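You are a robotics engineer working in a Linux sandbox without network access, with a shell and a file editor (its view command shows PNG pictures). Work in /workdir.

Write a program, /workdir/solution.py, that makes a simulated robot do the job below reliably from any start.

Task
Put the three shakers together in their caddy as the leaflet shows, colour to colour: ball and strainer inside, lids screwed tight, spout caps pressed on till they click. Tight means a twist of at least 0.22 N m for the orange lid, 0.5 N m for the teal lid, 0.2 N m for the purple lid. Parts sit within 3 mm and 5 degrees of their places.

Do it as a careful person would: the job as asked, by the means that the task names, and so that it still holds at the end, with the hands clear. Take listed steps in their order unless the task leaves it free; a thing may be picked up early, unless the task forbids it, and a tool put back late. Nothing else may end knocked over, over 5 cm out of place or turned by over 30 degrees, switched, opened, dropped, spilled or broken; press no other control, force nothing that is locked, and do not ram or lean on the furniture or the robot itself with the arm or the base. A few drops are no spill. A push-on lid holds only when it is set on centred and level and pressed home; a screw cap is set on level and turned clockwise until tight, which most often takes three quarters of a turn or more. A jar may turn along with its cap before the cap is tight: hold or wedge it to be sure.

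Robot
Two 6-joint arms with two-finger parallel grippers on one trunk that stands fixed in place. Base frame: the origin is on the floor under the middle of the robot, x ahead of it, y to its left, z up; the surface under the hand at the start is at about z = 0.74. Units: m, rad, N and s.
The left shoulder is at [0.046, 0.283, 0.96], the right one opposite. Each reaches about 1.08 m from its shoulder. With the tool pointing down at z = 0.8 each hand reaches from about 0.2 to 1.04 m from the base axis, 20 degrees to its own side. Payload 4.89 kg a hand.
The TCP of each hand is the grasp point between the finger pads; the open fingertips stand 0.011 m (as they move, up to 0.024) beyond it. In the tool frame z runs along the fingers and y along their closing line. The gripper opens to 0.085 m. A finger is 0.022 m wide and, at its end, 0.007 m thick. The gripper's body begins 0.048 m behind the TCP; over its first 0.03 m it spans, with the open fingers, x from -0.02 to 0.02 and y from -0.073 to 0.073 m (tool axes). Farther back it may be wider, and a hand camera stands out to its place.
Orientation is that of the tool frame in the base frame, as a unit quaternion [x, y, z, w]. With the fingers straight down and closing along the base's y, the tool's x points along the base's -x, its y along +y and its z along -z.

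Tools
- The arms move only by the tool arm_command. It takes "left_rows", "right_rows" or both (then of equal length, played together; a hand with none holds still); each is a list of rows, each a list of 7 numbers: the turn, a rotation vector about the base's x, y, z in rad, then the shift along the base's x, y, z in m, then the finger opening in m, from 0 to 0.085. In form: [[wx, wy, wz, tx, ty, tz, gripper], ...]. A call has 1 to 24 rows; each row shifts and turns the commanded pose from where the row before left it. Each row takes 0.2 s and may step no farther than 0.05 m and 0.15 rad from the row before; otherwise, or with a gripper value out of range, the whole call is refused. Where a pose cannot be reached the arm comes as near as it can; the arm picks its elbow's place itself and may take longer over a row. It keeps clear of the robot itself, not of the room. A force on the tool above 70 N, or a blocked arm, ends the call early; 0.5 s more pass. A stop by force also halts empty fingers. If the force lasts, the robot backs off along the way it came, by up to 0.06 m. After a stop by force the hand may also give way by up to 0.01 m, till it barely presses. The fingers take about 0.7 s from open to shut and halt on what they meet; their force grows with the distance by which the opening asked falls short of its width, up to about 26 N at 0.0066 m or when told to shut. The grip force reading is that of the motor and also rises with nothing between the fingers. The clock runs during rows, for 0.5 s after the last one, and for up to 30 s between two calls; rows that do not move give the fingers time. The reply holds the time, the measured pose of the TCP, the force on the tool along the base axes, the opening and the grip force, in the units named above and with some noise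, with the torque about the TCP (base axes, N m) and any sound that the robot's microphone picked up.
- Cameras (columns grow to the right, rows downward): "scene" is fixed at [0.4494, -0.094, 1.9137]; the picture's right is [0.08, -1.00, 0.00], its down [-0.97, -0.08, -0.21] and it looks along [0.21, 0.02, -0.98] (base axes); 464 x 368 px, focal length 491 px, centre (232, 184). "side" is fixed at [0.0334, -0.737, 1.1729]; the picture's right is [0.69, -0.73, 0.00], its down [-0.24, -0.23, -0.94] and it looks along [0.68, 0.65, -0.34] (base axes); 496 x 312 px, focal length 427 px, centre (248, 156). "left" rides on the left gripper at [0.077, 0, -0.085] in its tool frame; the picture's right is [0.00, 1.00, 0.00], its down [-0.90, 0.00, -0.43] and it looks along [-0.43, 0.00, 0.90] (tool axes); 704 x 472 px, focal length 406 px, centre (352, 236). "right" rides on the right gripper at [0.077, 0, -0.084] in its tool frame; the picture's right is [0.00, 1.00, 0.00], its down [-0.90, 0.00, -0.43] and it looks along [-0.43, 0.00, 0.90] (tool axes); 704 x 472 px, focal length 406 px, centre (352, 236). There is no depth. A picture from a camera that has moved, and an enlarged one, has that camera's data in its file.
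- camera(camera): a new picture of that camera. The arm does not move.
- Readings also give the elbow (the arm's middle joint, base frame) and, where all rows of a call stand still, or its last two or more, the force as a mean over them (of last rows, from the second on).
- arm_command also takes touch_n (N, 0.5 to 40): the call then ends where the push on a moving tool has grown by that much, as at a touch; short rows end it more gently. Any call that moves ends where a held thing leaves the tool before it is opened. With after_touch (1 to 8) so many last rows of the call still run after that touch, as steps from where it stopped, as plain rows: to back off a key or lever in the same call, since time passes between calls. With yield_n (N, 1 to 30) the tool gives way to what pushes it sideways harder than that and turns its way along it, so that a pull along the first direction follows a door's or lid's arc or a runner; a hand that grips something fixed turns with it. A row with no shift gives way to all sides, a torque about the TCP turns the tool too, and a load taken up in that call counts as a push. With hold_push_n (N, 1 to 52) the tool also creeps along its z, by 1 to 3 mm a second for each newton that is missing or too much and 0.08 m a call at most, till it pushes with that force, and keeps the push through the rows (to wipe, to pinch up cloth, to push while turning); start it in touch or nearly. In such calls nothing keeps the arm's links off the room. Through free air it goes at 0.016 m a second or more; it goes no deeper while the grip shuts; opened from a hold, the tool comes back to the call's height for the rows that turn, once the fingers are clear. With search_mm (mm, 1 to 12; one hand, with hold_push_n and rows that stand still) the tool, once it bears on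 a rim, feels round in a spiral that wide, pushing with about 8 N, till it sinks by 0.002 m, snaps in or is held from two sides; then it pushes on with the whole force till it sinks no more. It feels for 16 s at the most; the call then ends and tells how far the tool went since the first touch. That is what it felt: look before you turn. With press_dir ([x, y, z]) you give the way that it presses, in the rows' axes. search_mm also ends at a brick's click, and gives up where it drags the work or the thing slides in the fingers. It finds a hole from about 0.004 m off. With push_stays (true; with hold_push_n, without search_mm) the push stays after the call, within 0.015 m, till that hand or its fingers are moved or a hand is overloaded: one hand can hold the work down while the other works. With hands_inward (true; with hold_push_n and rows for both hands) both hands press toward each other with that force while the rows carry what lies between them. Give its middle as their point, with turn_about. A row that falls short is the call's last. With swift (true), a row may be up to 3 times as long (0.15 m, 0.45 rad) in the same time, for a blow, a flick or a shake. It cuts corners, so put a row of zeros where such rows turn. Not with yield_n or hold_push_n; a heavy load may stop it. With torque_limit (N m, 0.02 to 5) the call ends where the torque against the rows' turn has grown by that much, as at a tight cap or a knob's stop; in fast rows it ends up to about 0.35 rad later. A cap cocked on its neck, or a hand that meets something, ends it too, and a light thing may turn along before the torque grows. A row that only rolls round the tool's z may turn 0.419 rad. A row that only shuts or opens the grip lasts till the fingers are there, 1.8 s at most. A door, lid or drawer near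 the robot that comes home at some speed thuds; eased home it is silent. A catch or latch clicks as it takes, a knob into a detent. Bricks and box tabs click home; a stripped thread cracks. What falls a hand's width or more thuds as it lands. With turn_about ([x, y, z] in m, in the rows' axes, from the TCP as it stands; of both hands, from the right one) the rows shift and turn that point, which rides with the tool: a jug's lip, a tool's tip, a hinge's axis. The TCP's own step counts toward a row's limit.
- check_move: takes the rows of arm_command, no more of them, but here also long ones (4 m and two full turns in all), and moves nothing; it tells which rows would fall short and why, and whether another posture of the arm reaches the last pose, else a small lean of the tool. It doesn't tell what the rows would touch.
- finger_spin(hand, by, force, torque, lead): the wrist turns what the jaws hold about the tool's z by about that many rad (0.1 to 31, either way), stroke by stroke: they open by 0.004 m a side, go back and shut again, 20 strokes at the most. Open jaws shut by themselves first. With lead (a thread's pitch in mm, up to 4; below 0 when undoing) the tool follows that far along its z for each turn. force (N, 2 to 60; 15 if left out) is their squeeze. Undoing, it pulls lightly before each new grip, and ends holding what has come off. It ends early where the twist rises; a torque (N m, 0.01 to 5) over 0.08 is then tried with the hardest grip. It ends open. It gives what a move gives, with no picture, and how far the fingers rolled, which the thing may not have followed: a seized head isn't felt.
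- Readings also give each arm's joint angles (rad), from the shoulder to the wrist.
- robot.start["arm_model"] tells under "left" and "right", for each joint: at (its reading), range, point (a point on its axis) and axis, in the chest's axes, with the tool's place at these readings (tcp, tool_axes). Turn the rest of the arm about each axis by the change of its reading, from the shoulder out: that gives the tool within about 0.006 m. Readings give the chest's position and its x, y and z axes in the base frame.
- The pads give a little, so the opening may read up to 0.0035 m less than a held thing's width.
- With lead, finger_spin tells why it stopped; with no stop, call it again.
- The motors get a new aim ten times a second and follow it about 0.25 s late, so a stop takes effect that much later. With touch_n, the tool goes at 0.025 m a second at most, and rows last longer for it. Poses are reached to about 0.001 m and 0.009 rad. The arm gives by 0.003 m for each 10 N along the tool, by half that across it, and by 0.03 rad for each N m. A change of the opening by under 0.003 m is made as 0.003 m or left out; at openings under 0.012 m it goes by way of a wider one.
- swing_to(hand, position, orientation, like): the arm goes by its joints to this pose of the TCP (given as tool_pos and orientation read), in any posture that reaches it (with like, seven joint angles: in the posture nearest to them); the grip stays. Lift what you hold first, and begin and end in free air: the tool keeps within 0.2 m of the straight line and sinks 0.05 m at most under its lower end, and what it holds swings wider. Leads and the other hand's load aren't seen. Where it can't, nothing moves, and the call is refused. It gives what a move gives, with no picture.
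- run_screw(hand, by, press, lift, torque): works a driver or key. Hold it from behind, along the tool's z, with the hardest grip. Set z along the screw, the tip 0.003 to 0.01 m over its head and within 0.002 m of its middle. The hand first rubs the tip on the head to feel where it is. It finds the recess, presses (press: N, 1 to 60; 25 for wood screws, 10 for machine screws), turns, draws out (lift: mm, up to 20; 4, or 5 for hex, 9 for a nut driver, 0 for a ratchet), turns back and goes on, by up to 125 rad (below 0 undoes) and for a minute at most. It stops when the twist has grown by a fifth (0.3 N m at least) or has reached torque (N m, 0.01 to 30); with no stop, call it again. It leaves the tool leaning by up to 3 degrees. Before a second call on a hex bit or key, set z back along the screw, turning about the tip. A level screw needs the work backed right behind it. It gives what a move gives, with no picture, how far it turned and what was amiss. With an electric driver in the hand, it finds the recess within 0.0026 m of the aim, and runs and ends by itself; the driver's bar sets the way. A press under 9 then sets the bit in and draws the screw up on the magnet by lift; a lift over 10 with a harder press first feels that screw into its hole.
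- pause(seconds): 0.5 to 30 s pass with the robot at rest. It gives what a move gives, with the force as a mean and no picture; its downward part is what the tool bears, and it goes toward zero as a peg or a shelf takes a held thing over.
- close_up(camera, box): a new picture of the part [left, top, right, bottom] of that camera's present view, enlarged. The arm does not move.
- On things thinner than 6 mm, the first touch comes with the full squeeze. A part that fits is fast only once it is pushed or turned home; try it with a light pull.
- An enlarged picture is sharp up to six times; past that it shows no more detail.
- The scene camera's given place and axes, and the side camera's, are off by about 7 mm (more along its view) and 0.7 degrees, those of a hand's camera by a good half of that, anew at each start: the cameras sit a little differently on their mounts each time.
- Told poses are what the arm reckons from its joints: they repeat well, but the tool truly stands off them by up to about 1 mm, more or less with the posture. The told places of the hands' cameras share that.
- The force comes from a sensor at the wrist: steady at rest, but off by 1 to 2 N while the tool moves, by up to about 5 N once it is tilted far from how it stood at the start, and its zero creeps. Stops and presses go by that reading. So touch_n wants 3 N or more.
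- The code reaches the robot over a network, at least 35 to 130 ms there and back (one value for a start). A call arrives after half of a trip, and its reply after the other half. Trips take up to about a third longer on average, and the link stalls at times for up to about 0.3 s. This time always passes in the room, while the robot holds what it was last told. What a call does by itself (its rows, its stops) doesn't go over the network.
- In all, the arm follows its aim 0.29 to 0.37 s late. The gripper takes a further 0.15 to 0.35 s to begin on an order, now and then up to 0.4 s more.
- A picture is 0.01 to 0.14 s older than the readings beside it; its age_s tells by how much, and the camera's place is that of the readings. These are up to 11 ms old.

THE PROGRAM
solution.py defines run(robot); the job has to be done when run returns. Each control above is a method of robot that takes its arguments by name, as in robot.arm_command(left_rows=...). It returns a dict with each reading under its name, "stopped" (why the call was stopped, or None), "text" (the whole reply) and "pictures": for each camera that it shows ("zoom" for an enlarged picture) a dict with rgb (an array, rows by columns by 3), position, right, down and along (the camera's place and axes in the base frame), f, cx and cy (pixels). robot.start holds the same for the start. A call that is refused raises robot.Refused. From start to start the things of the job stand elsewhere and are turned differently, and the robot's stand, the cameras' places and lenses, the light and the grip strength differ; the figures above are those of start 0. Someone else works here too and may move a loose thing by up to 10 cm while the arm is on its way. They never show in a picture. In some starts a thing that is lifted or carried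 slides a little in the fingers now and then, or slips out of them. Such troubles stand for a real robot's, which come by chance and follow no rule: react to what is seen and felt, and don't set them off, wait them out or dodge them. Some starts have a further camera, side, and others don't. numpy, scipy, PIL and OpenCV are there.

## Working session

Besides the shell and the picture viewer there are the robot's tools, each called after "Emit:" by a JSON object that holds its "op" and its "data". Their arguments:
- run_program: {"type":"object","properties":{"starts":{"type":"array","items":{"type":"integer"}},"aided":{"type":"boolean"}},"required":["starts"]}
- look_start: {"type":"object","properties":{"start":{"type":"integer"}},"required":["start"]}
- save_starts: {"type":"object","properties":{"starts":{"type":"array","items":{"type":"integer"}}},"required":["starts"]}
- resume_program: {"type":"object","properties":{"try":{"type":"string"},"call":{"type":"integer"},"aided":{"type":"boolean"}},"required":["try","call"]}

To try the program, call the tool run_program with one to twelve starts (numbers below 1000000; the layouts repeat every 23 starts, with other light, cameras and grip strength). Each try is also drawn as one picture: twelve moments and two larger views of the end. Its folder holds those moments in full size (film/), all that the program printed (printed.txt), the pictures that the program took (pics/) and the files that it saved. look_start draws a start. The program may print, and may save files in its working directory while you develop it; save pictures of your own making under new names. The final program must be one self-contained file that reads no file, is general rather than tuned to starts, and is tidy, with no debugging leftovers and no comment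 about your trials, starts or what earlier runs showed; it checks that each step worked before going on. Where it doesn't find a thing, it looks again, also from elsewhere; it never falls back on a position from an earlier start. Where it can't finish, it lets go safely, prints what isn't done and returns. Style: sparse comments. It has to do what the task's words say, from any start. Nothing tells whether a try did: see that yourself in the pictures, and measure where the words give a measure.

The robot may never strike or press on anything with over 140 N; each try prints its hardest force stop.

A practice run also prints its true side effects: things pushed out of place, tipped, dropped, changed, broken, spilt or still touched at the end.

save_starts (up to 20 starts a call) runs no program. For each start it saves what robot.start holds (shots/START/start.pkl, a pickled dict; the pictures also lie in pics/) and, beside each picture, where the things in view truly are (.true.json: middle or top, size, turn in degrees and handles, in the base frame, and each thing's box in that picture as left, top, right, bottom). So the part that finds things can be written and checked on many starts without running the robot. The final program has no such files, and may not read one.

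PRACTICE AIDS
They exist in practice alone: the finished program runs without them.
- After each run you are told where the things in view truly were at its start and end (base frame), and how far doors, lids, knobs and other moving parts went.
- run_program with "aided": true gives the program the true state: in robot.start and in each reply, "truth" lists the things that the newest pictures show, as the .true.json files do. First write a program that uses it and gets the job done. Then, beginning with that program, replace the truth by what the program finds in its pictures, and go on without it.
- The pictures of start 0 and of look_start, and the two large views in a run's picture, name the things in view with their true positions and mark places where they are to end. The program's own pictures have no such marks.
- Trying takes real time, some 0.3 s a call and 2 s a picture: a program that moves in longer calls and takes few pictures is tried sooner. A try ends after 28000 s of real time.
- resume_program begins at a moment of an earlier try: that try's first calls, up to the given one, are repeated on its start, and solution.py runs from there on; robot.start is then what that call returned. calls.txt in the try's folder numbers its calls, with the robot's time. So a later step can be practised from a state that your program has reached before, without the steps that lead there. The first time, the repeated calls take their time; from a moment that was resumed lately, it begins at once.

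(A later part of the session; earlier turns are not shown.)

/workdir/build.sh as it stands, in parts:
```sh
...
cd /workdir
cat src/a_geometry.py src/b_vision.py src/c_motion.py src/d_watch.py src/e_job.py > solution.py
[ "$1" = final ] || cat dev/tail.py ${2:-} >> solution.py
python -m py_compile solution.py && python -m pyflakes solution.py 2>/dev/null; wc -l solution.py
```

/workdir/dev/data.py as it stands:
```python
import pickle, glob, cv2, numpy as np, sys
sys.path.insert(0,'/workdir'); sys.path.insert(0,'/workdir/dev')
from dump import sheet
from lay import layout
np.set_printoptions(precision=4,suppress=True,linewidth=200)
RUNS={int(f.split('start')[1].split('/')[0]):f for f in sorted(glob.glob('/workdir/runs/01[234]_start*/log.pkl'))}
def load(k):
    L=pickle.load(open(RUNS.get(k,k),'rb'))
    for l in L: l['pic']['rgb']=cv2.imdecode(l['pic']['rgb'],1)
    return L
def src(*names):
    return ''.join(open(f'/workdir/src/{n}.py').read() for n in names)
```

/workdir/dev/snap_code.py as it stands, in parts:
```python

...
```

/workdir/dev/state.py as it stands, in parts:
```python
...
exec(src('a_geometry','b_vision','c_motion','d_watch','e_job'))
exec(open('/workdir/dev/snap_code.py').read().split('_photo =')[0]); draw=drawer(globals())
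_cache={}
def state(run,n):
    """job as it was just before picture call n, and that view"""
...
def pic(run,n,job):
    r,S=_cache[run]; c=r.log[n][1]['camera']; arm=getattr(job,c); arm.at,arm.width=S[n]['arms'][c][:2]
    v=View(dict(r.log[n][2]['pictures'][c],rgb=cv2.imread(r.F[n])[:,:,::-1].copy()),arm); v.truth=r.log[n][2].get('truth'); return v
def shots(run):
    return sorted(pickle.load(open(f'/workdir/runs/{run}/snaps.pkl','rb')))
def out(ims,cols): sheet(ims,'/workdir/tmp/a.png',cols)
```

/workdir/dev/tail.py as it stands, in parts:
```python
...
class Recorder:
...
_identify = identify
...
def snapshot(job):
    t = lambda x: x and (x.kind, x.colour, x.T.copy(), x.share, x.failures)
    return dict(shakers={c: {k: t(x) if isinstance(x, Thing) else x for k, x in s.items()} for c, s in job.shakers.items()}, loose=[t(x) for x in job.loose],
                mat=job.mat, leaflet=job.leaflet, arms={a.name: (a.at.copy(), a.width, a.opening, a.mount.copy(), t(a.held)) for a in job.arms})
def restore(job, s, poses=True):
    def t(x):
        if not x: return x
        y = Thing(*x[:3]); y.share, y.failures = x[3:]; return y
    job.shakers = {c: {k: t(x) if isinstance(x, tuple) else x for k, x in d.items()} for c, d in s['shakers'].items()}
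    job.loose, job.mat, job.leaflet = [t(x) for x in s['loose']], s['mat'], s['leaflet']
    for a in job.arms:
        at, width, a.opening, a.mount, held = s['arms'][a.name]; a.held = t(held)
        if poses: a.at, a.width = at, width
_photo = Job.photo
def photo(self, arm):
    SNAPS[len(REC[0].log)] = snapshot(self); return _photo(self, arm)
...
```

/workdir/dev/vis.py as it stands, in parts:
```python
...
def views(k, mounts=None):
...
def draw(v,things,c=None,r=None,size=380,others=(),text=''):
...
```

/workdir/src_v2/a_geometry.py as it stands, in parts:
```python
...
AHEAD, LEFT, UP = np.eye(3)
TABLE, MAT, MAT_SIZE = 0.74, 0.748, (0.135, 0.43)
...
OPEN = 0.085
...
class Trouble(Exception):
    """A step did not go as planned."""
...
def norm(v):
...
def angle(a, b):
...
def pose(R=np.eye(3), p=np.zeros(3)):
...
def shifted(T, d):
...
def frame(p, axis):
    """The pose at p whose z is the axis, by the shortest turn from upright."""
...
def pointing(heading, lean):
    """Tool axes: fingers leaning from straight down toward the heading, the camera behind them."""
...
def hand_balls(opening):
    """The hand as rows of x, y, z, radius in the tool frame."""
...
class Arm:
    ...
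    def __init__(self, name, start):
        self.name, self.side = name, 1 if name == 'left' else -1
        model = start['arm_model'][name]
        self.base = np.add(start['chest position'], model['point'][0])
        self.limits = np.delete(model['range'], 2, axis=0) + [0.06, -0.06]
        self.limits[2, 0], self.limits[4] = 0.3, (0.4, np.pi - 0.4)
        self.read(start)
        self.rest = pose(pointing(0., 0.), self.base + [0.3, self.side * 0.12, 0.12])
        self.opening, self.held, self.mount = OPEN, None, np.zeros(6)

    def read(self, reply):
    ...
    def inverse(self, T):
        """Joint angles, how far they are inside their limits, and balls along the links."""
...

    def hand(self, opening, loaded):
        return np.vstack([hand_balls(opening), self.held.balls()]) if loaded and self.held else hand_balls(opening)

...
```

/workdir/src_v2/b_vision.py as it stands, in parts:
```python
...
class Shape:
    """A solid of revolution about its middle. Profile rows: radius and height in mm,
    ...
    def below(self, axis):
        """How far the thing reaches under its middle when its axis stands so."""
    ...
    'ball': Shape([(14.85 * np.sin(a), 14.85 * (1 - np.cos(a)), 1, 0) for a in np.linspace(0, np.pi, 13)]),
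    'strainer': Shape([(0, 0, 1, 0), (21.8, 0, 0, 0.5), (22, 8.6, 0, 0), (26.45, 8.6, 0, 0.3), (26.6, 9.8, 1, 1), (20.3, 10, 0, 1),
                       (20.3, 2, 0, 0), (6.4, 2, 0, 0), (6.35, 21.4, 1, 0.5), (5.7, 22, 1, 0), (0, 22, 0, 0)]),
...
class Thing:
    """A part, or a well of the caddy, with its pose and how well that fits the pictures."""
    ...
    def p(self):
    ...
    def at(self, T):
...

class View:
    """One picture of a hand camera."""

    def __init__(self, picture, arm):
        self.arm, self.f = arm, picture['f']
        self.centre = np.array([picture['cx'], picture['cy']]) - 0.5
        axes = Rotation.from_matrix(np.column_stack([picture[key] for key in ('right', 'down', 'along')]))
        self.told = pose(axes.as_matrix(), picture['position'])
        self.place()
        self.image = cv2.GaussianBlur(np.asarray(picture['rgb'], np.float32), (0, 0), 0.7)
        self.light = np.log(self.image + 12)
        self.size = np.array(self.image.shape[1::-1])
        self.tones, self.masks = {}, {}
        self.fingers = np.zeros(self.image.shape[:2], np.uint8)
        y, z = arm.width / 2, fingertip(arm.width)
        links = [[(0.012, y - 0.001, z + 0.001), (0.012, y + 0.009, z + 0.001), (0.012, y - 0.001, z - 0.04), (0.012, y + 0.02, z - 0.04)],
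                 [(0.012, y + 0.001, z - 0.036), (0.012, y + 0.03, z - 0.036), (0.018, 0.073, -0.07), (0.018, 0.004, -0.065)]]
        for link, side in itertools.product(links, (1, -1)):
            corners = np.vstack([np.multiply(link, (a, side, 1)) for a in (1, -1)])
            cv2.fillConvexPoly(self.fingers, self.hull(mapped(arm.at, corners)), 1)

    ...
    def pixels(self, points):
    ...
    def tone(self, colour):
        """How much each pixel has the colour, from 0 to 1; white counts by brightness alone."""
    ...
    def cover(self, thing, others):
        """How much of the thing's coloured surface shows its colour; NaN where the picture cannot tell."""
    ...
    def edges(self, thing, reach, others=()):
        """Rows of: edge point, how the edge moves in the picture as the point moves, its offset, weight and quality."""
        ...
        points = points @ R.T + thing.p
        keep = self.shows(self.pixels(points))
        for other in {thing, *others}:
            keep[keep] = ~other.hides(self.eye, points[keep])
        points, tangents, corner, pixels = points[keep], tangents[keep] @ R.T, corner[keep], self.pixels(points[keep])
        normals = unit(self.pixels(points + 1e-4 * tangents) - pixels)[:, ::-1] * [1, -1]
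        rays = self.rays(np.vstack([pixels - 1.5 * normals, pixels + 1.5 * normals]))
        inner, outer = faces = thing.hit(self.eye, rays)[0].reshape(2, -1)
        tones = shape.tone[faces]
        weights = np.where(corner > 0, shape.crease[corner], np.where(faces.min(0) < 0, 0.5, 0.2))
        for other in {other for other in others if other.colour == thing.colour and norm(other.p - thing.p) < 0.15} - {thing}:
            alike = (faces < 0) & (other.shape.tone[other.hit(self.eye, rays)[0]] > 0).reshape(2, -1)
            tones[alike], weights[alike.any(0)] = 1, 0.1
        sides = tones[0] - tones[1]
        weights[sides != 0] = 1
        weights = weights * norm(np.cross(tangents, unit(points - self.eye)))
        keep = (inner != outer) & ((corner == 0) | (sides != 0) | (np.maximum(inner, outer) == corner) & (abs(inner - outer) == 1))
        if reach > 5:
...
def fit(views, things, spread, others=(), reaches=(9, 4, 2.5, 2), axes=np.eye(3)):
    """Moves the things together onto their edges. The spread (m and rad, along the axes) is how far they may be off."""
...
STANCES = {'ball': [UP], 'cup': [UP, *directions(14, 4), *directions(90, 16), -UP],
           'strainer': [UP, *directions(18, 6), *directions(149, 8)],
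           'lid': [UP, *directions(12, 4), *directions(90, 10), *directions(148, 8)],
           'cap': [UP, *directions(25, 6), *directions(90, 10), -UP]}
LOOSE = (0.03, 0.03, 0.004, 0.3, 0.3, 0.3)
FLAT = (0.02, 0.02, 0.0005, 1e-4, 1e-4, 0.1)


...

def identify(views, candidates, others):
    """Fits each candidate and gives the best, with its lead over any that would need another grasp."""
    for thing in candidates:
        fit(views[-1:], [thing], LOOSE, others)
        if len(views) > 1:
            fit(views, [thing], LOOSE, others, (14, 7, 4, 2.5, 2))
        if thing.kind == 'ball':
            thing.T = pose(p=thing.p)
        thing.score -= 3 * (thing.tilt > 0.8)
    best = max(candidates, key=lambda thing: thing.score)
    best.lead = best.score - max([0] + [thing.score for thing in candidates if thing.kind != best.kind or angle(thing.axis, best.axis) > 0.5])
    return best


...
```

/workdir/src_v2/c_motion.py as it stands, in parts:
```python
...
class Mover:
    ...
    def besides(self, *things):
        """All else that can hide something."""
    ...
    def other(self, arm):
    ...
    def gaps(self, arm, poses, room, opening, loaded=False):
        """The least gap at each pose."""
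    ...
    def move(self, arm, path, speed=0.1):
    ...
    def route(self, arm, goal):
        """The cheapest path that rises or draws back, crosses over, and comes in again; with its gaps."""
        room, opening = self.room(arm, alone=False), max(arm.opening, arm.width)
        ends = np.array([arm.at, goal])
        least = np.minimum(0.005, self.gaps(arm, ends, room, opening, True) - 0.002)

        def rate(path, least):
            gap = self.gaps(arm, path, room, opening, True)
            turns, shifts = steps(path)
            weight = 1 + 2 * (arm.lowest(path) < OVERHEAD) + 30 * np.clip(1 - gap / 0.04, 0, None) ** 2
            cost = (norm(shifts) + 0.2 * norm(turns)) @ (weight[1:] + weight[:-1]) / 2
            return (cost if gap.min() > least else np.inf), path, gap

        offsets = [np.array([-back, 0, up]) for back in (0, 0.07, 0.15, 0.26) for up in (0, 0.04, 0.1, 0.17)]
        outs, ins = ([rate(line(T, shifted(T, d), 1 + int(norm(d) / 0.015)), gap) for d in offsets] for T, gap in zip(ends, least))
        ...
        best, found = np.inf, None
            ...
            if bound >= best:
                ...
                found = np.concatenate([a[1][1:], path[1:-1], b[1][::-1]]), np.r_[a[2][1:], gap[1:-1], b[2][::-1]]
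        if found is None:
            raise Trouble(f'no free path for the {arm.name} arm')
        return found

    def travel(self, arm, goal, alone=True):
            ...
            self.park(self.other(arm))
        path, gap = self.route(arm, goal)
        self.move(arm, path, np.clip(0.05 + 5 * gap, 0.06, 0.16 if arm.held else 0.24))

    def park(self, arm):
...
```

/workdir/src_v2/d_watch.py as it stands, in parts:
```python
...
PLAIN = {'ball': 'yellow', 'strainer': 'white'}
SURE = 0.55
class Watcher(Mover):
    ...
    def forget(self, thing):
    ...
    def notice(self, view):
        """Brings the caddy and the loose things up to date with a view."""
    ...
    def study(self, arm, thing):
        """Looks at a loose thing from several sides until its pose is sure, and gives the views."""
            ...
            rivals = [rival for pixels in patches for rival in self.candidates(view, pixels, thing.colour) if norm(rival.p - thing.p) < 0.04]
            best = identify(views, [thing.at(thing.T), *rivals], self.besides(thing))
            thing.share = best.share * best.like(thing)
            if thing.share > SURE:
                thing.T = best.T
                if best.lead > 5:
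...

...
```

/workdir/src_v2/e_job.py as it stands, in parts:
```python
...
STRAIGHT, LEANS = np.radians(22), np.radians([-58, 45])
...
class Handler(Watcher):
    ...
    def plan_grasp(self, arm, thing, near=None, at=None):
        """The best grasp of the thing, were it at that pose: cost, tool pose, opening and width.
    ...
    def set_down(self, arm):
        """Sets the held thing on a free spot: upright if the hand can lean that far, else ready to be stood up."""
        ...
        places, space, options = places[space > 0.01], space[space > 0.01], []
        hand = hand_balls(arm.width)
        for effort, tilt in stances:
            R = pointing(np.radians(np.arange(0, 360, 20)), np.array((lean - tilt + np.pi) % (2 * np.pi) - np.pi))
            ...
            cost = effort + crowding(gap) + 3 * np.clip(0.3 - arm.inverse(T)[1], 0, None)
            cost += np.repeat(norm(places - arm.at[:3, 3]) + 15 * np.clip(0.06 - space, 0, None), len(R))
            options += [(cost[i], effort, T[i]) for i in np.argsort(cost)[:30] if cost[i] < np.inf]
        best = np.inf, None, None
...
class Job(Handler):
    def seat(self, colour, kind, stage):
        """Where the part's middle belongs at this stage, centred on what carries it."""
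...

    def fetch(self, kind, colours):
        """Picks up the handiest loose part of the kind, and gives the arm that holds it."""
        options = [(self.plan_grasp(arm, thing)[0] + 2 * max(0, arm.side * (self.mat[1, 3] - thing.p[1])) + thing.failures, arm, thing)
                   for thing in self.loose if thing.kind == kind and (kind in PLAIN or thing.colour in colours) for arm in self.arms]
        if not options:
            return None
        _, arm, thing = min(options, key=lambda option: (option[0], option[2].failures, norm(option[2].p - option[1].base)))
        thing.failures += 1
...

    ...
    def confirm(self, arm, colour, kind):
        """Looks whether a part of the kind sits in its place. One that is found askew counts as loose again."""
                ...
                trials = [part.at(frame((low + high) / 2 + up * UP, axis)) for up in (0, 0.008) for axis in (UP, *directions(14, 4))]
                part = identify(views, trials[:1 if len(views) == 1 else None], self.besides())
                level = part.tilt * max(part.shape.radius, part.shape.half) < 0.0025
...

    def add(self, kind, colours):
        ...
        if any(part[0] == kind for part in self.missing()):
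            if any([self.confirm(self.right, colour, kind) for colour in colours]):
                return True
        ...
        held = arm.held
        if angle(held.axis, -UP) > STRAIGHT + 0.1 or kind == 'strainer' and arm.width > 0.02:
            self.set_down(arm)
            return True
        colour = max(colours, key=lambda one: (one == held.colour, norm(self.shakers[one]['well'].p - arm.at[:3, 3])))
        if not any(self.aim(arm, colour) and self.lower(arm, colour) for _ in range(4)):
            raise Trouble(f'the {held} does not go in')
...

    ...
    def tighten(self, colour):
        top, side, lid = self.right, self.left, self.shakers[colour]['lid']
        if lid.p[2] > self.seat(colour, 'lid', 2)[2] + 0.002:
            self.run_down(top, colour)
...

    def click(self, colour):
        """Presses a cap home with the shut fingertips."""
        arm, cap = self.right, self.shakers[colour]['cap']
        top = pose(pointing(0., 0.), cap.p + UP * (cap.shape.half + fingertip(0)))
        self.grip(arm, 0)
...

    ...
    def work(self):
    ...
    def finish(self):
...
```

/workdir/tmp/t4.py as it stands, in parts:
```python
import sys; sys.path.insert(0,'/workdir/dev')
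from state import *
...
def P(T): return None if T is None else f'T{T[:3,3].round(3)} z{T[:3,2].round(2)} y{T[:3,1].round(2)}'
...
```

View /workdir/tmp/a.png

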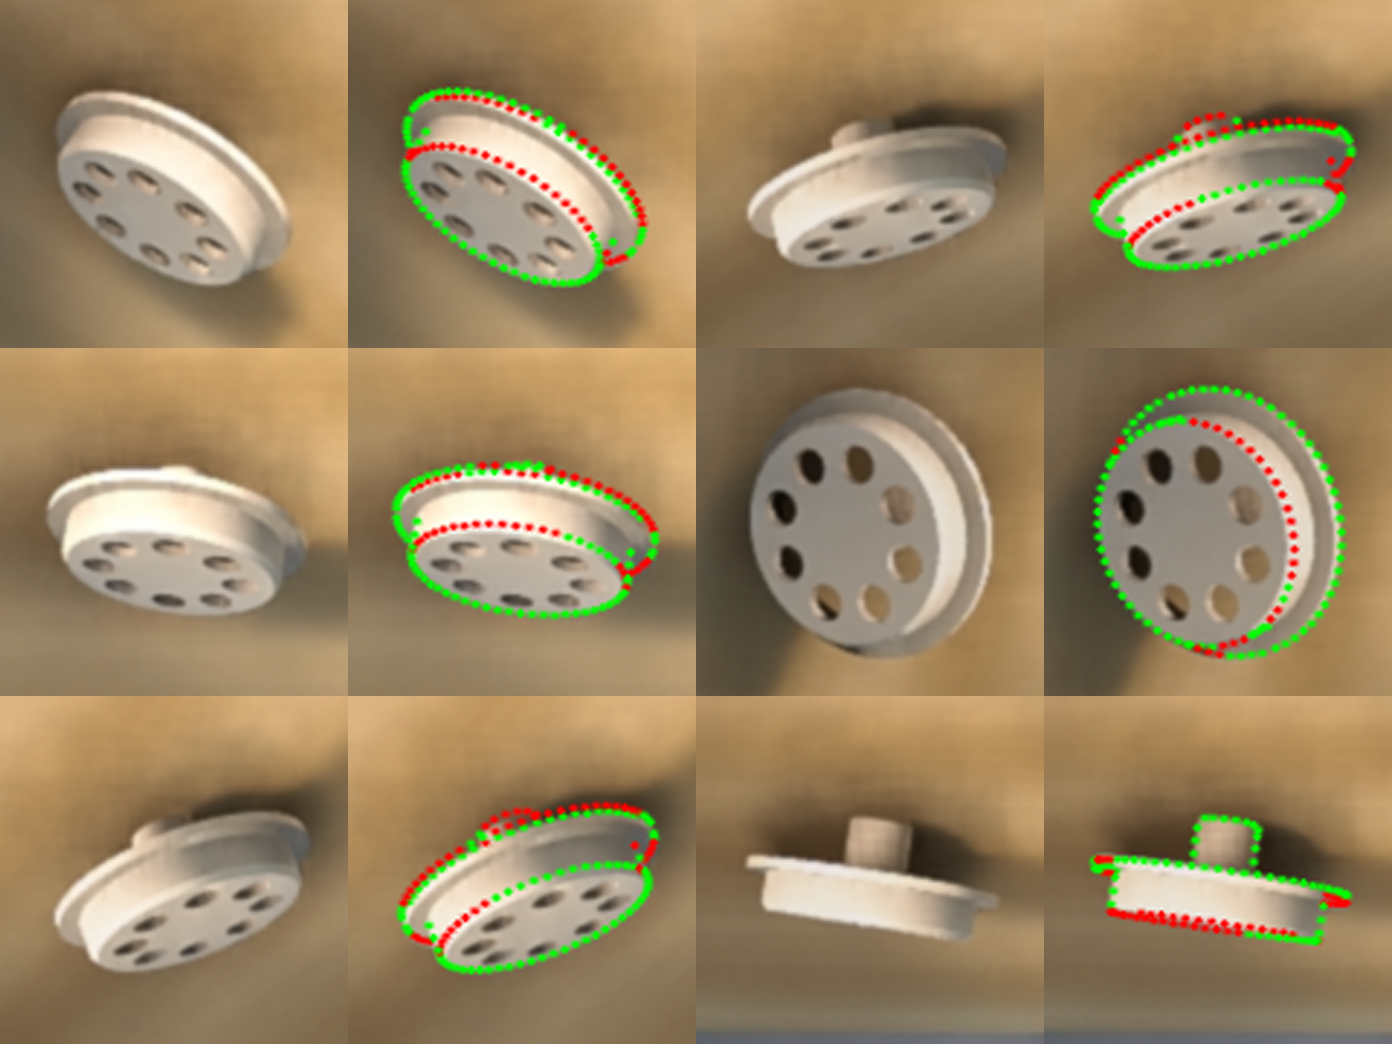

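```bash
cd /workdir && head -5 runs/016_start21/calls.txt | cut -c1-150; sed -n 261,264p runs/016_start21/calls.txt | cut -c1-150; python - <<'E'
def sub(f,*pairs):
    s=open(f).read()
    for a,b in pairs:
        assert s.count(a)==1,(a,s.count(a)); s=s.replace(a,b)
    open(f,'w').write(s)
sub('src/a_geometry.py',("self.opening, self.held, self.mount = OPEN, None, np.zeros(6)","self.opening, self.held, self.mount, self.gains = OPEN, None, np.zeros(6), None"))
sub('src/b_vision.py',
("""class View:
""",'''def white_balance(rgb):
    """Channel gains that give the coolest large surface, the grey mat, its proper colour."""
    light = np.log(rgb[::4, ::4].reshape(-1, 3) + 1)
    light = light[(light.mean(1) > np.median(light.mean(1)) - 0.7) & (light.max(1) < 5.5)]
    warmth = light[:, 0] - light[:, 2]
    low, high = np.percentile(warmth, [5, 30])
    cast = np.median((light - light[:, 1:2])[(warmth >= low) & (warmth <= high)], 0) + [0.03, 0, 0.01]
    return np.exp(cast.max() - cast).astype(np.float32)


class View:
'''),
("""        self.image = cv2.GaussianBlur(np.asarray(picture['rgb'], np.float32), (0, 0), 0.7)
""","""        rgb = cv2.GaussianBlur(np.asarray(picture['rgb'], np.float32), (0, 0), 0.7)
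        if arm.gains is None:
            arm.gains = white_balance(rgb)
        self.image = np.minimum(rgb * arm.gains, 255)
"""),
("        tones = shape.tone[faces]\n","        tones = 1. * (faces >= 0) if thing.kind == 'strainer' and thing.tilt > 1.2 else shape.tone[faces]\n"),
("'strainer': Shape([(0, 0, 1, 0),","'strainer': Shape([(0, 0, 0, 0),"),
)
sub('src/c_motion.py',
("""        path, gap = self.route(arm, goal)
        self.move(arm, path, np.clip(0.05 + 5 * gap, 0.06, 0.16 if arm.held else 0.24))
""","""        found = self.route(arm, goal)
        if found is None and goal is not arm.rest:
            self.park(arm)
            found = self.route(arm, goal)
        if found is None:
            raise Trouble(f'there is no free path for the {arm.name} arm')
        path, gap = found
        self.move(arm, path, np.clip(0.05 + 5 * gap, 0.06, 0.16 if arm.held else 0.24))
"""),
("""        if found is None:
            raise Trouble(f'no free path for the {arm.name} arm')
        return found
""","""        return found
"""),
("and comes in again; with its gaps.","and comes in again, with its gaps; None if there is none."),
)
sub('src/d_watch.py',
("""            best = identify(views, [thing.at(thing.T), *rivals], self.besides(thing))
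""","""            best = identify(views, [thing.at(thing.T), *rivals], self.besides(thing))
            if best.share < SURE + 0.05:
                best = identify(views, [best, *(best.at(frame(best.p, axis)) for axis in STANCES[best.kind])], self.besides(thing))
"""))
sub('src/a_geometry.py',
("""    def hand(self, opening, loaded):""",'''    def reaches(self, points):
        """Whether the hand, pointing down, gets to these points and some way above them."""
        return self.inverse(pose(pointing(0., 0.), np.reshape(points, (-1, 3)) + 0.06 * UP))[1] > 0

    def hand(self, opening, loaded):'''))
sub('src/e_job.py',
("""            cost += np.repeat(norm(places - arm.at[:3, 3]) + 15 * np.clip(0.06 - space, 0, None), len(R))
""","""            cost += np.repeat(remote, len(R))
"""),
("""        hand = hand_balls(arm.width)
        for effort""","""        remote = norm(places - arm.at[:3, 3]) + 15 * np.clip(0.06 - space, 0, None) + ~self.other(arm).reaches(places + 0.08 * UP)
        hand = hand_balls(arm.width)
        for effort"""),
("""    def fetch(self, kind, colours):
        \"\"\"Picks up the handiest loose part of the kind, and gives the arm that holds it.\"\"\"
        options = [(self.plan_grasp(arm, thing)[0] + 2 * max(0, arm.side * (self.mat[1, 3] - thing.p[1])) + thing.failures, arm, thing)
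                   for thing in self.loose if thing.kind == kind and (kind in PLAIN or thing.colour in colours) for arm in self.arms]
        if not options:
            return None
""","""    def targets(self, arm, thing, colours):
        \"\"\"Those of the shakers that the thing belongs to and that the arm can bring it to.\"\"\"
        above = {'cup': 0.03, 'ball': 0, 'strainer': 0.012}.get(thing.kind, 0) * UP
        return [colour for colour in colours if (thing.kind in PLAIN or thing.colour == colour)
                and arm.reaches(self.seat(colour, thing.kind, 1) + above)]

    def hands(self, colour):
        \"\"\"The arm that works on a shaker from above, and the other.\"\"\"
        return (self.right, self.left) if self.right.reaches(self.seat(colour, 'lid', 0) + 0.02 * UP) else (self.left, self.right)

    def fetch(self, kind, colours):
        \"\"\"Picks up the handiest loose part of the kind, and gives the arm that holds it.\"\"\"
        options = [(self.plan_grasp(arm, thing)[0] + 2 * max(0, arm.side * (self.mat[1, 3] - thing.p[1]))
                    + thing.failures + 5 * (not self.targets(arm, thing, colours)), arm, thing)
                   for thing in self.loose if thing.kind == kind and (kind in PLAIN or thing.colour in colours) for arm in self.arms]
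        if not options:
            return None
"""),
("""        if angle(held.axis, -UP) > STRAIGHT + 0.1 or kind == 'strainer' and arm.width > 0.02:
            self.set_down(arm)
            return True
        colour = max(colours, key=lambda one: (one == held.colour, norm(self.shakers[one]['well'].p - arm.at[:3, 3])))
""","""        targets = self.targets(arm, held, colours)
        if not targets or angle(held.axis, -UP) > STRAIGHT + 0.1 or kind == 'strainer' and arm.width > 0.02:
            self.set_down(arm)
            return True
        colour = max(targets, key=lambda one: norm(self.shakers[one]['well'].p - arm.base))
"""),
("        top, side, lid = self.right, self.left, self.shakers[colour]['lid']\n","        (top, side), lid = self.hands(colour), self.shakers[colour]['lid']\n"),
("        arm, cap = self.right, self.shakers[colour]['cap']\n","        arm, cap = self.hands(colour)[0], self.shakers[colour]['cap']\n"),
("[self.confirm(self.right, colour, kind) for colour in colours]","[self.confirm(self.hands(colour)[0], colour, kind) for colour in colours]"),
)
sub('dev/tail.py',("a.mount.copy(), t(a.held)) for a in job.arms})","a.mount.copy(), t(a.held)) for a in job.arms}, gains={a.name: a.gains for a in job.arms})"),
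("        if poses: a.at, a.width = at, width\n","        if poses: a.at, a.width = at, width\n        a.gains = s.get('gains', {}).get(a.name)\n"))
sub('dev/snap_code.py',("        if poses: a.at, a.width = at, width\n","        if poses: a.at, a.width = at, width\n        a.gains = s.get('gains', {}).get(a.name)\n"))
sub('dev/state.py',("    r,S=_cache[run]; c=r.log[n][1]['camera']; arm=getattr(job,c); arm.at,arm.width=S[n]['arms'][c][:2]\n",
"""    r,S=_cache[run]; c=r.log[n][1]['camera']; arm=getattr(job,c); arm.at,arm.width=S[n]['arms'][c][:2]
    for a in job.arms:
        if a.gains is None:
            k=[k for k in sorted(S) if r.log[k][1]['camera']==a.name][0]; a.gains=white_balance(cv2.GaussianBlur(cv2.imread(r.F[k])[:,:,::-1].astype(np.float32),(0,0),.7))
"""))
E
cat > dev/mkresume.py <<'E'
# mkresume RUN N [code]: solution.py that goes on from the state just before picture call N (resume at call N-1)
import sys; sys.path.insert(0,'/workdir/dev')
from state import *
import os, base64
M=sys.modules['state']
run,n=sys.argv[1],int(sys.argv[2]); n=[k for k in shots(run) if k>=n][0]; job,v=state(run,n); r,S=M._cache[run]
s=dict(S[n]); s['gains']={a.name:a.gains for a in job.arms}
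start={k:r.start[k] for k in ('arm_model','chest position')}
code=sys.argv[3] if len(sys.argv)>3 else 'job.work(); job.finish()'
open('/workdir/tmp/resume.py','w').write(f'''

import base64
SNAP, START = pickle.loads(base64.b64decode({base64.b64encode(pickle.dumps((s,start)))!r}))
def main(robot):
    robot.start = dict(robot.start, **START); robot.log[0][2].update(START)
    job = Job(robot); restore(job, SNAP, False)
    {code}
''')
os.system('/workdir/build.sh tmp/resume.py' .replace('build.sh ','build.sh dev ')); print('resume at call',n-1)
E
cat > tmp/t14.py <<'E'
import sys; sys.path.insert(0,'/workdir/tmp')
from t4 import *
run='016_start21'; S=[n for n in shots(run) if 262<=n<=274]; job,v=state(run,S[0]); views=[pic(run,n,job) for n in S]
job.__class__=Fake; th=[t for t in job.loose if t.kind=='strainer'][0]
for order in ([0,1,2,3,4,5],[2,3,4,5,0,1],[5,0,1,2,3,4],[4,5,0,1]):
    job,v=state(run,S[0]); job.__class__=Fake; th=[t for t in job.loose if t.kind=='strainer'][0]
    job.looks=lambda *a:[views[i] for i in order]; t0=time.time()
    try: vs=job.study(job.left,th); print(len(vs),th.p,th.axis,th.share,time.time()-t0)
    except Trouble as e: print(e)
for v in views+[pic(run,n,job) for n in (26,28)]:
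    job.loose=[]; job.notice(v); print([(t.p.round(3),round(np.degrees(t.tilt)),round(t.share,2)) for t in job.loose if t.kind=='strainer'and t.p[0]>.85])
job,v=state(run,S[0]); job.__class__=Fake; th=[t for t in job.loose if t.kind=='strainer'][0]
th.T=frame(np.array([0.9539,0.2539,0.7518]),np.array([-0.4711,0.1345,-0.8718]))
for k in range(4):
    opts=[(job.plan_grasp(a,th),a) for a in job.arms]
    for o,a in opts: print(a.name,round(o[0],2),P(o[1]),o[2:])
    (c,T,op,w),arm=min(opts,key=lambda o:o[0][0]); job.other(arm).at=job.other(arm).rest
    job.forget(th); arm.held=th.at(np.linalg.inv(T)@th.T); arm.at=shifted(T,.06*UP); arm.width=arm.opening=w
    print('held axis',arm.held.axis, np.degrees(angle(arm.held.axis,-UP)))
    if angle(arm.held.axis,-UP)<STRAIGHT+.1 and w<.02: break
    t0=time.time(); job.set_down(arm); th=job.loose[-1]; print('set down',th.p,th.axis,time.time()-t0)
    th.T=frame(th.p*[1,1,0]+UP*(th.shape.below(th.axis)+(MAT if th.p[2]-th.shape.below(th.axis)>0.745 else TABLE)),th.axis)
E
./build.sh; python tmp/t14.py
```

```text
1 3.0 s arm_command
2 5.2 s arm_command
3 5.2 s camera
4 8.2 s arm_command
5 8.2 s camera
261 513.1 s camera
262 517.0 s arm_command
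263 517.1 s camera
264 522.2 s arm_command
1576 solution.py
2 [0.9543 0.2538 0.7522] [-0.4928  0.1528 -0.8566] 0.7080749295409899 1.0442540645599365
2 [0.9536 0.2535 0.7525] [-0.5054  0.1413 -0.8513] 0.6735237227331456 1.3197190761566162
2 [0.955  0.2542 0.751 ] [-0.4891  0.1583 -0.8577] 0.7013706998651587 1.2100460529327393
2 [0.955  0.2533 0.751 ] [-0.4873  0.1583 -0.8587] 0.6125693474955294 0.9003758430480957
[(array([0.953, 0.253, 0.754]), 148, np.float64(0.72))]
[(array([0.953, 0.255, 0.754]), 149, np.float64(0.69))]
[(array([0.953, 0.254, 0.754]), 148, np.float64(0.7))]
[(array([0.954, 0.253, 0.753]), 150, np.float64(0.7))]
[(array([0.953, 0.255, 0.754]), 148, np.float64(0.69))]
[(array([0.949, 0.254, 0.755]), 149, np.float64(0.75))]
[(array([0.952, 0.253, 0.753]), 150, np.float64(0.69))]
[(array([0.941, 0.252, 0.757]), 151, np.float64(0.75))]
left 5.95 T[0.947 0.256 0.765] z[ 0.69 -0.2  -0.7 ] y[0.27 0.96 0.  ] (0.069, 0.053)
right inf None (None, None)
held axis [ 0.9659 -0.      0.2588] 104.99999999999997
  travel left T[0.706 0.153 0.815] z[ 0.8   0.29 -0.53] y[ 0.34 -0.94  0.  ] gap 0.0331
  move T[0.706 0.153 0.79 ] z[ 0.8   0.29 -0.53] y[ 0.34 -0.94  0.  ]
  feel T[0.706 0.153 0.763] z[ 0.8   0.29 -0.53] y[ 0.34 -0.94  0.  ]
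  move T[0.667 0.139 0.802] z[ 0.8   0.29 -0.53] y[ 0.34 -0.94  0.  ]
set down [0.7201 0.1583 0.759 ] [0. 0. 1.] 1.520045518875122
left 0.0 T[0.72  0.158 0.785] z[ 0.  0. -1.] y[0.34 0.94 0.  ] (0.0287, 0.0127)
right 0.0 T[0.72  0.158 0.785] z[ 0.  0. -1.] y[-0.64  0.77  0.  ] (0.0287, 0.0127)
held axis [ 0.  0. -1.] 0.0
```

```bash
cd /workdir && python dev/mkresume.py 016_start21 263 "job.attempt(job.add,'strainer',['orange']); job.attempt(job.add,'strainer',['orange']); 'strainer' in job.shakers['orange'] or job.attempt(job.add,'strainer',['orange'])"; cat > tmp/t8.py <<'E'
import sys; sys.path.insert(0,'/workdir/dev')
from state import *
import glob, collections
M=sys.modules['state']
res=collections.defaultdict(list)
NEXT={'cup':['cup','strainer'],'strainer':['strainer'],'lid':['lid','cap'],'cap':['cap'],'ball':[]}
_id=M.identify; last=[None]
def ident(*a): last[0]=_id(*a); return last[0]
M.identify=ident
for f in sorted(glob.glob('runs/016*/snaps.pkl'))[int(sys.argv[1])::2]:
    run=f.split('/')[1]; T=open(f'runs/{run}/trace.txt').read().splitlines(); S=shots(run); M._cache.clear()
    for i,l in enumerate(T):
        if ' confirm ' in l and ' -> ' in T[i-1]+T[i-2]+T[i-3] and ' add ' not in T[i-1] and 'False' not in T[i-1]:
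            w=l.split(); colour=w[4]; kind=w[5]; n=[x for x in S if x>int(w[0])]
            if not n: continue
            n=n[0]
            for ask in NEXT[kind]:
                job,v=state(run,n); sh=job.shakers[colour]
                job.looks=lambda *a:[v]
                if ask!=kind and not job.confirm(v.arm,colour,kind): continue
                job.looks=lambda *a:[v]*(1 if ask==kind else 2)
                r=job.confirm(v.arm,colour,ask); res[kind,ask].append((r,last[0].share,v.cover(last[0],job.besides(last[0]))))
                if r!=(ask==kind): print(run,n,kind,ask,r,round(last[0].share,2),((last[0].p-job.seat(colour,ask,2))*1000).round(1),round(np.degrees(last[0].tilt)))
for k,r in res.items(): r=np.array(r); print(k,len(r),r[:,0].sum(),np.percentile(r[:,1],[0,50,100]).round(2),np.nanpercentile(r[:,2],[0,10,50,90,100]).round(2),np.isnan(r[:,2]).sum())
E
(python tmp/t8.py 0 > tmp/o0.txt 2>&1 &  python tmp/t8.py 1 > tmp/o1.txt 2>&1; wait); cat tmp/o0.txt tmp/o1.txt
```

```text
1584 solution.py
resume at call 262
016_start21 1304 cap cap False 0.55 [-27.8   1.5   6.8] 13
('cup', 'cup') 18 18.0 [0.64 0.71 0.79] [0.78 0.86 0.9  0.95 0.97] 0
('cup', 'strainer') 18 0.0 [0.18 0.31 0.45] [0.02 0.1  0.16 0.21 0.3 ] 0
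('strainer', 'strainer') 14 14.0 [0.52 0.66 0.81] [0.28 0.47 0.74 0.89 0.93] 0
('lid', 'lid') 14 14.0 [0.71 0.78 0.85] [0.91 0.95 0.96 0.97 0.97] 0
('lid', 'cap') 14 0.0 [0.17 0.4  0.65] [0.87 0.88 0.97 1.   1.  ] 5
('cap', 'cap') 14 13.0 [0.55 0.78 0.81] [0.91 0.93 0.98 0.99 0.99] 0
016_start18 211 cup strainer True 0.51 [0. 0. 0.] 0
016_start18 607 cap cap False 0.6 [-18.   -0.3   4.3] 7
016_start20 517 cap cap False 0.73 [ 4.4  0.4 -1.8] 1
016_start20 569 cap cap False 0.37 [ 4.   0.5 -2.3] 6
('cup', 'cup') 15 15.0 [0.69 0.75 0.82] [0.84 0.88 0.92 0.98 0.99] 0
('cup', 'strainer') 15 1.0 [0.27 0.36 0.51] [0.09 0.12 0.18 0.24 0.27] 1
('strainer', 'strainer') 15 15.0 [0.56 0.69 0.87] [0.25 0.59 0.92 0.96 0.98] 0
('lid', 'lid') 15 15.0 [0.57 0.81 0.86] [0.82 0.94 0.96 0.97 0.98] 0
('lid', 'cap') 15 0.0 [0.2  0.35 0.69] [0.73 0.83 0.91 1.   1.  ] 4
('cap', 'cap') 15 12.0 [0.37 0.78 0.82] [0.76 0.93 0.97 0.99 1.  ] 0
```

Emit:
{"op": "resume_program", "data": {"try": "016_start21", "call": 262, "aided": true}}

```text
start 21: the program ran to its end; ended at 594 s after 39 calls; force stops 0; side effects: none; picture: runs/020_start21/film.png
truly, at the start (base frame, m): shaker caddy middle [0.645, -0.12, 0.766], turned -90.0 degrees; orange shaker cup middle [0.561, -0.054, 0.803], turned -95.0 degrees; mixing ball middle [0.496, -0.162, 0.755], turned -147.0 degrees; white strainer middle [0.469, 0.004, 0.751], turned 38.0 degrees; teal shaker cup middle [0.887, 0.118, 0.765], turned 83.0 degrees; mixing ball middle [0.557, -0.185, 0.763], turned -178.0 degrees; white strainer middle [0.954, 0.255, 0.752], turned 180.0 degrees; purple shaker cup middle [0.537, 0.156, 0.803], turned -44.0 degrees; mixing ball middle [0.757, -0.602, 0.755], turned 107.0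 degrees; white strainer middle [0.712, 0.252, 0.759], turned 26.0 degrees; orange lid middle [0.503, -0.416, 0.767], turned 35.0 degrees; orange spout cap middle [0.59, -0.582, 0.749], turned -82.0 degrees; teal lid middle [0.769, -0.523, 0.77], turned -57.0 degrees; teal spout cap middle [0.37, -0.511, 0.749], turned -79.0 degrees; purple lid middle [0.743, -0.366, 0.77], turned -134.0 degrees; purple spout cap middle [0.483, -0.223, 0.749], turned 46.0 degrees
truly, at the end (base frame, m): shaker caddy middle [0.645, -0.12, 0.766], turned -90.0 degrees; orange shaker cup middle [0.646, -0.025, 0.809], turned -47.0 degrees; mixing ball middle [0.647, -0.025, 0.773], turned -171.0 degrees; white strainer middle [0.646, -0.122, 0.867], turned 88.0 degrees; teal shaker cup middle [0.646, -0.121, 0.809], turned 84.0 degrees; mixing ball middle [0.646, -0.122, 0.773], turned 163.0 degrees; white strainer middle [0.646, -0.025, 0.867], turned -145.0 degrees; purple shaker cup middle [0.646, -0.216, 0.809], turned -12.0 degrees; mixing ball middle [0.646, -0.217, 0.773], turned 164.0 degrees; white strainer middle [0.646, -0.216, 0.867], turned 42.0 degrees; orange lid middle [0.503, -0.416, 0.767], turned 35.0 degrees; orange spout cap middle [0.59, -0.582, 0.749], turned -82.0 degrees; teal lid middle [0.769, -0.523, 0.77], turned -57.0 degrees; teal spout cap middle [0.37, -0.511, 0.749], turned -79.0 degrees; purple lid middle [0.743, -0.366, 0.77], turned -134.0 degrees; purple spout cap middle [0.483, -0.223, 0.749], turned 46.0 degrees
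[sim 594 s, calls 40, pictures 8, real 81 s, cpu 9 s]
```

```bash
cd /workdir && cat > tmp/sub.py <<'E'
def sub(f,*pairs):
    s=open(f).read()
    for a,b in pairs:
        assert s.count(a)==1,(a,s.count(a)); s=s.replace(a,b)
    open(f,'w').write(s)
E
python - <<'E'
import sys; sys.path.insert(0,'tmp'); from sub import sub
sub('src/b_vision.py',("def identify(views, candidates, others):","def identify(views, candidates, others, spread=LOOSE):"),
("fit(views[-1:], [thing], LOOSE, others)","fit(views[-1:], [thing], spread, others)"),
("fit(views, [thing], LOOSE, others, (14","fit(views, [thing], spread, others, (14"),
("FLAT = (0.02, 0.02, 0.0005, 1e-4, 1e-4, 0.1)\n","SEATED = (0.001, 0.001, 0.004, 0.3, 0.3, 0.3)\n"))
sub('src/e_job.py',("else None], self.besides())","else None], self.besides(), SEATED)"))
sub('dev/tail.py',("def identify(views, candidates, others):\n    best = _identify(views, candidates, others)","def identify(views, *a):\n    best = _identify(views, *a)"))
sub('tmp/t8.py',("v.cover(last[0],job.besides(last[0]))))","inner(v,last[0],job.besides(last[0],sh.get(ask)))))"),
("M.identify=ident\n","""M.identify=ident
def inner(v,t,others):
    rows=v.edges(t,2,others); rows=rows[norm(np.cross(rows[:,:3]-t.p,t.axis))<.021]
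    return rows[:,7]@(rows[:,8]*np.exp(-.5*(rows[:,6]/.8)**2))/(rows[:,7].sum()+3)
"""))
E
grep -n FLAT src/*.py; (python tmp/t8.py 0 > tmp/o0.txt 2>&1 &  python tmp/t8.py 1 > tmp/o1.txt 2>&1; wait); cat tmp/o0.txt tmp/o1.txt
```

```text
('cup', 'cup') 18 18.0 [0.64 0.71 0.79] [0. 0. 0. 0. 0.] 0
('cup', 'strainer') 18 0.0 [0.22 0.31 0.45] [0.01 0.01 0.04 0.12 0.14] 0
('strainer', 'strainer') 14 14.0 [0.51 0.65 0.81] [0.33 0.39 0.58 0.85 0.9 ] 0
('lid', 'lid') 14 14.0 [0.71 0.77 0.85] [0.49 0.56 0.71 0.78 0.79] 0
('lid', 'cap') 14 0.0 [0.32 0.45 0.5 ] [0.21 0.22 0.42 0.47 0.49] 0
('cap', 'cap') 14 14.0 [0.61 0.77 0.81] [0.23 0.28 0.67 0.72 0.73] 0
016_start18 211 cup strainer True 0.51 [0. 0. 0.] 0
016_start20 569 cap cap False 0.33 [ 0.1  0.3 -1.1] 6
('cup', 'cup') 15 15.0 [0.69 0.75 0.82] [0. 0. 0. 0. 0.] 0
('cup', 'strainer') 15 1.0 [0.26 0.36 0.51] [0.01 0.01 0.04 0.13 0.13] 0
('strainer', 'strainer') 15 15.0 [0.56 0.69 0.86] [0.33 0.43 0.65 0.79 0.82] 0
('lid', 'lid') 15 15.0 [0.57 0.81 0.86] [0.45 0.49 0.68 0.78 0.79] 0
('lid', 'cap') 15 0.0 [0.25 0.4  0.53] [0.19 0.23 0.34 0.45 0.49] 0
('cap', 'cap') 15 14.0 [0.33 0.77 0.81] [0.3  0.37 0.66 0.74 0.76] 0
```

```bash
cd /workdir && cat > tmp/t15.py <<'E'
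import sys; sys.path.insert(0,'/workdir/dev')
from state import *
M=sys.modules['state']
ims=[]
for run,ns in (('016_start20',(517,569,571,573)),('016_start21',(1304,)),('016_start18',(607,)),('016_start12',(None,)),('016_start15',(None,)),('016_start16',(None,))):
  for n in ns:
    T=open(f'runs/{run}/trace.txt').read().splitlines()
    if n is None: k=[int(l.split()[0]) for l in T if ' confirm ' in l and l.endswith('lid')][0]; n=[x for x in shots(run) if x>k][0]
    if n not in shots(run): continue
    job,v=state(run,n); colour=[l.split()[4] for l in T if ' confirm ' in l and int(l.split()[0])<=n][-1]; sh=job.shakers[colour]
    if 'lid' not in sh: job.looks=lambda *a:[v]; job.confirm(v.arm,colour,'lid')
    cap=Thing('cap',colour,pose(p=sh['lid'].p+.0185*UP)); cap=identify([v],[cap],job.besides(),SEATED); print(run,n,round(cap.share,2),cap.score,cap.p-sh['lid'].p,np.degrees(cap.tilt))
    x,y=v.pixels(cap.p).astype(int)
    for im in (v.image.astype(np.uint8),draw(v,[cap,sh['lid']])):
        im=cv2.copyMakeBorder(im,100,100,100,100,0)[y+25:y+175,x+25:x+175]; ims.append(cv2.resize(im,None,fx=2.3,fy=2.3,interpolation=cv2.INTER_CUBIC))
out(ims,4)
E
python tmp/t15.py
```

```text
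016_start20 517 0.66 6.883385224385025 [0.0001 0.0004 0.0176] 1.8048857290003373
016_start20 569 0.33 -1.8813567697327418 [0.0001 0.0002 0.0173] 5.678932051165701
016_start20 571 0.71 8.029704039303525 [-0.0002  0.0006  0.0185] 0.6572827175675277
016_start21 1304 0.61 5.604820409266743 [ 0.0001 -0.0001  0.0184] 1.0499602549671911
016_start18 607 0.62 5.766576077574224 [-0.0001  0.0003  0.0182] 1.2919800172905904
016_start12 233 0.15 -6.822695547985001 [-0.      0.      0.0191] 7.120627328965564
016_start15 292 0.04 -10.040451472122733 [ 0.     -0.      0.0191] 20.945112407693724
016_start16 239 0.1 -7.812754554602176 [-0.     -0.      0.0183] 15.950344617489533
```

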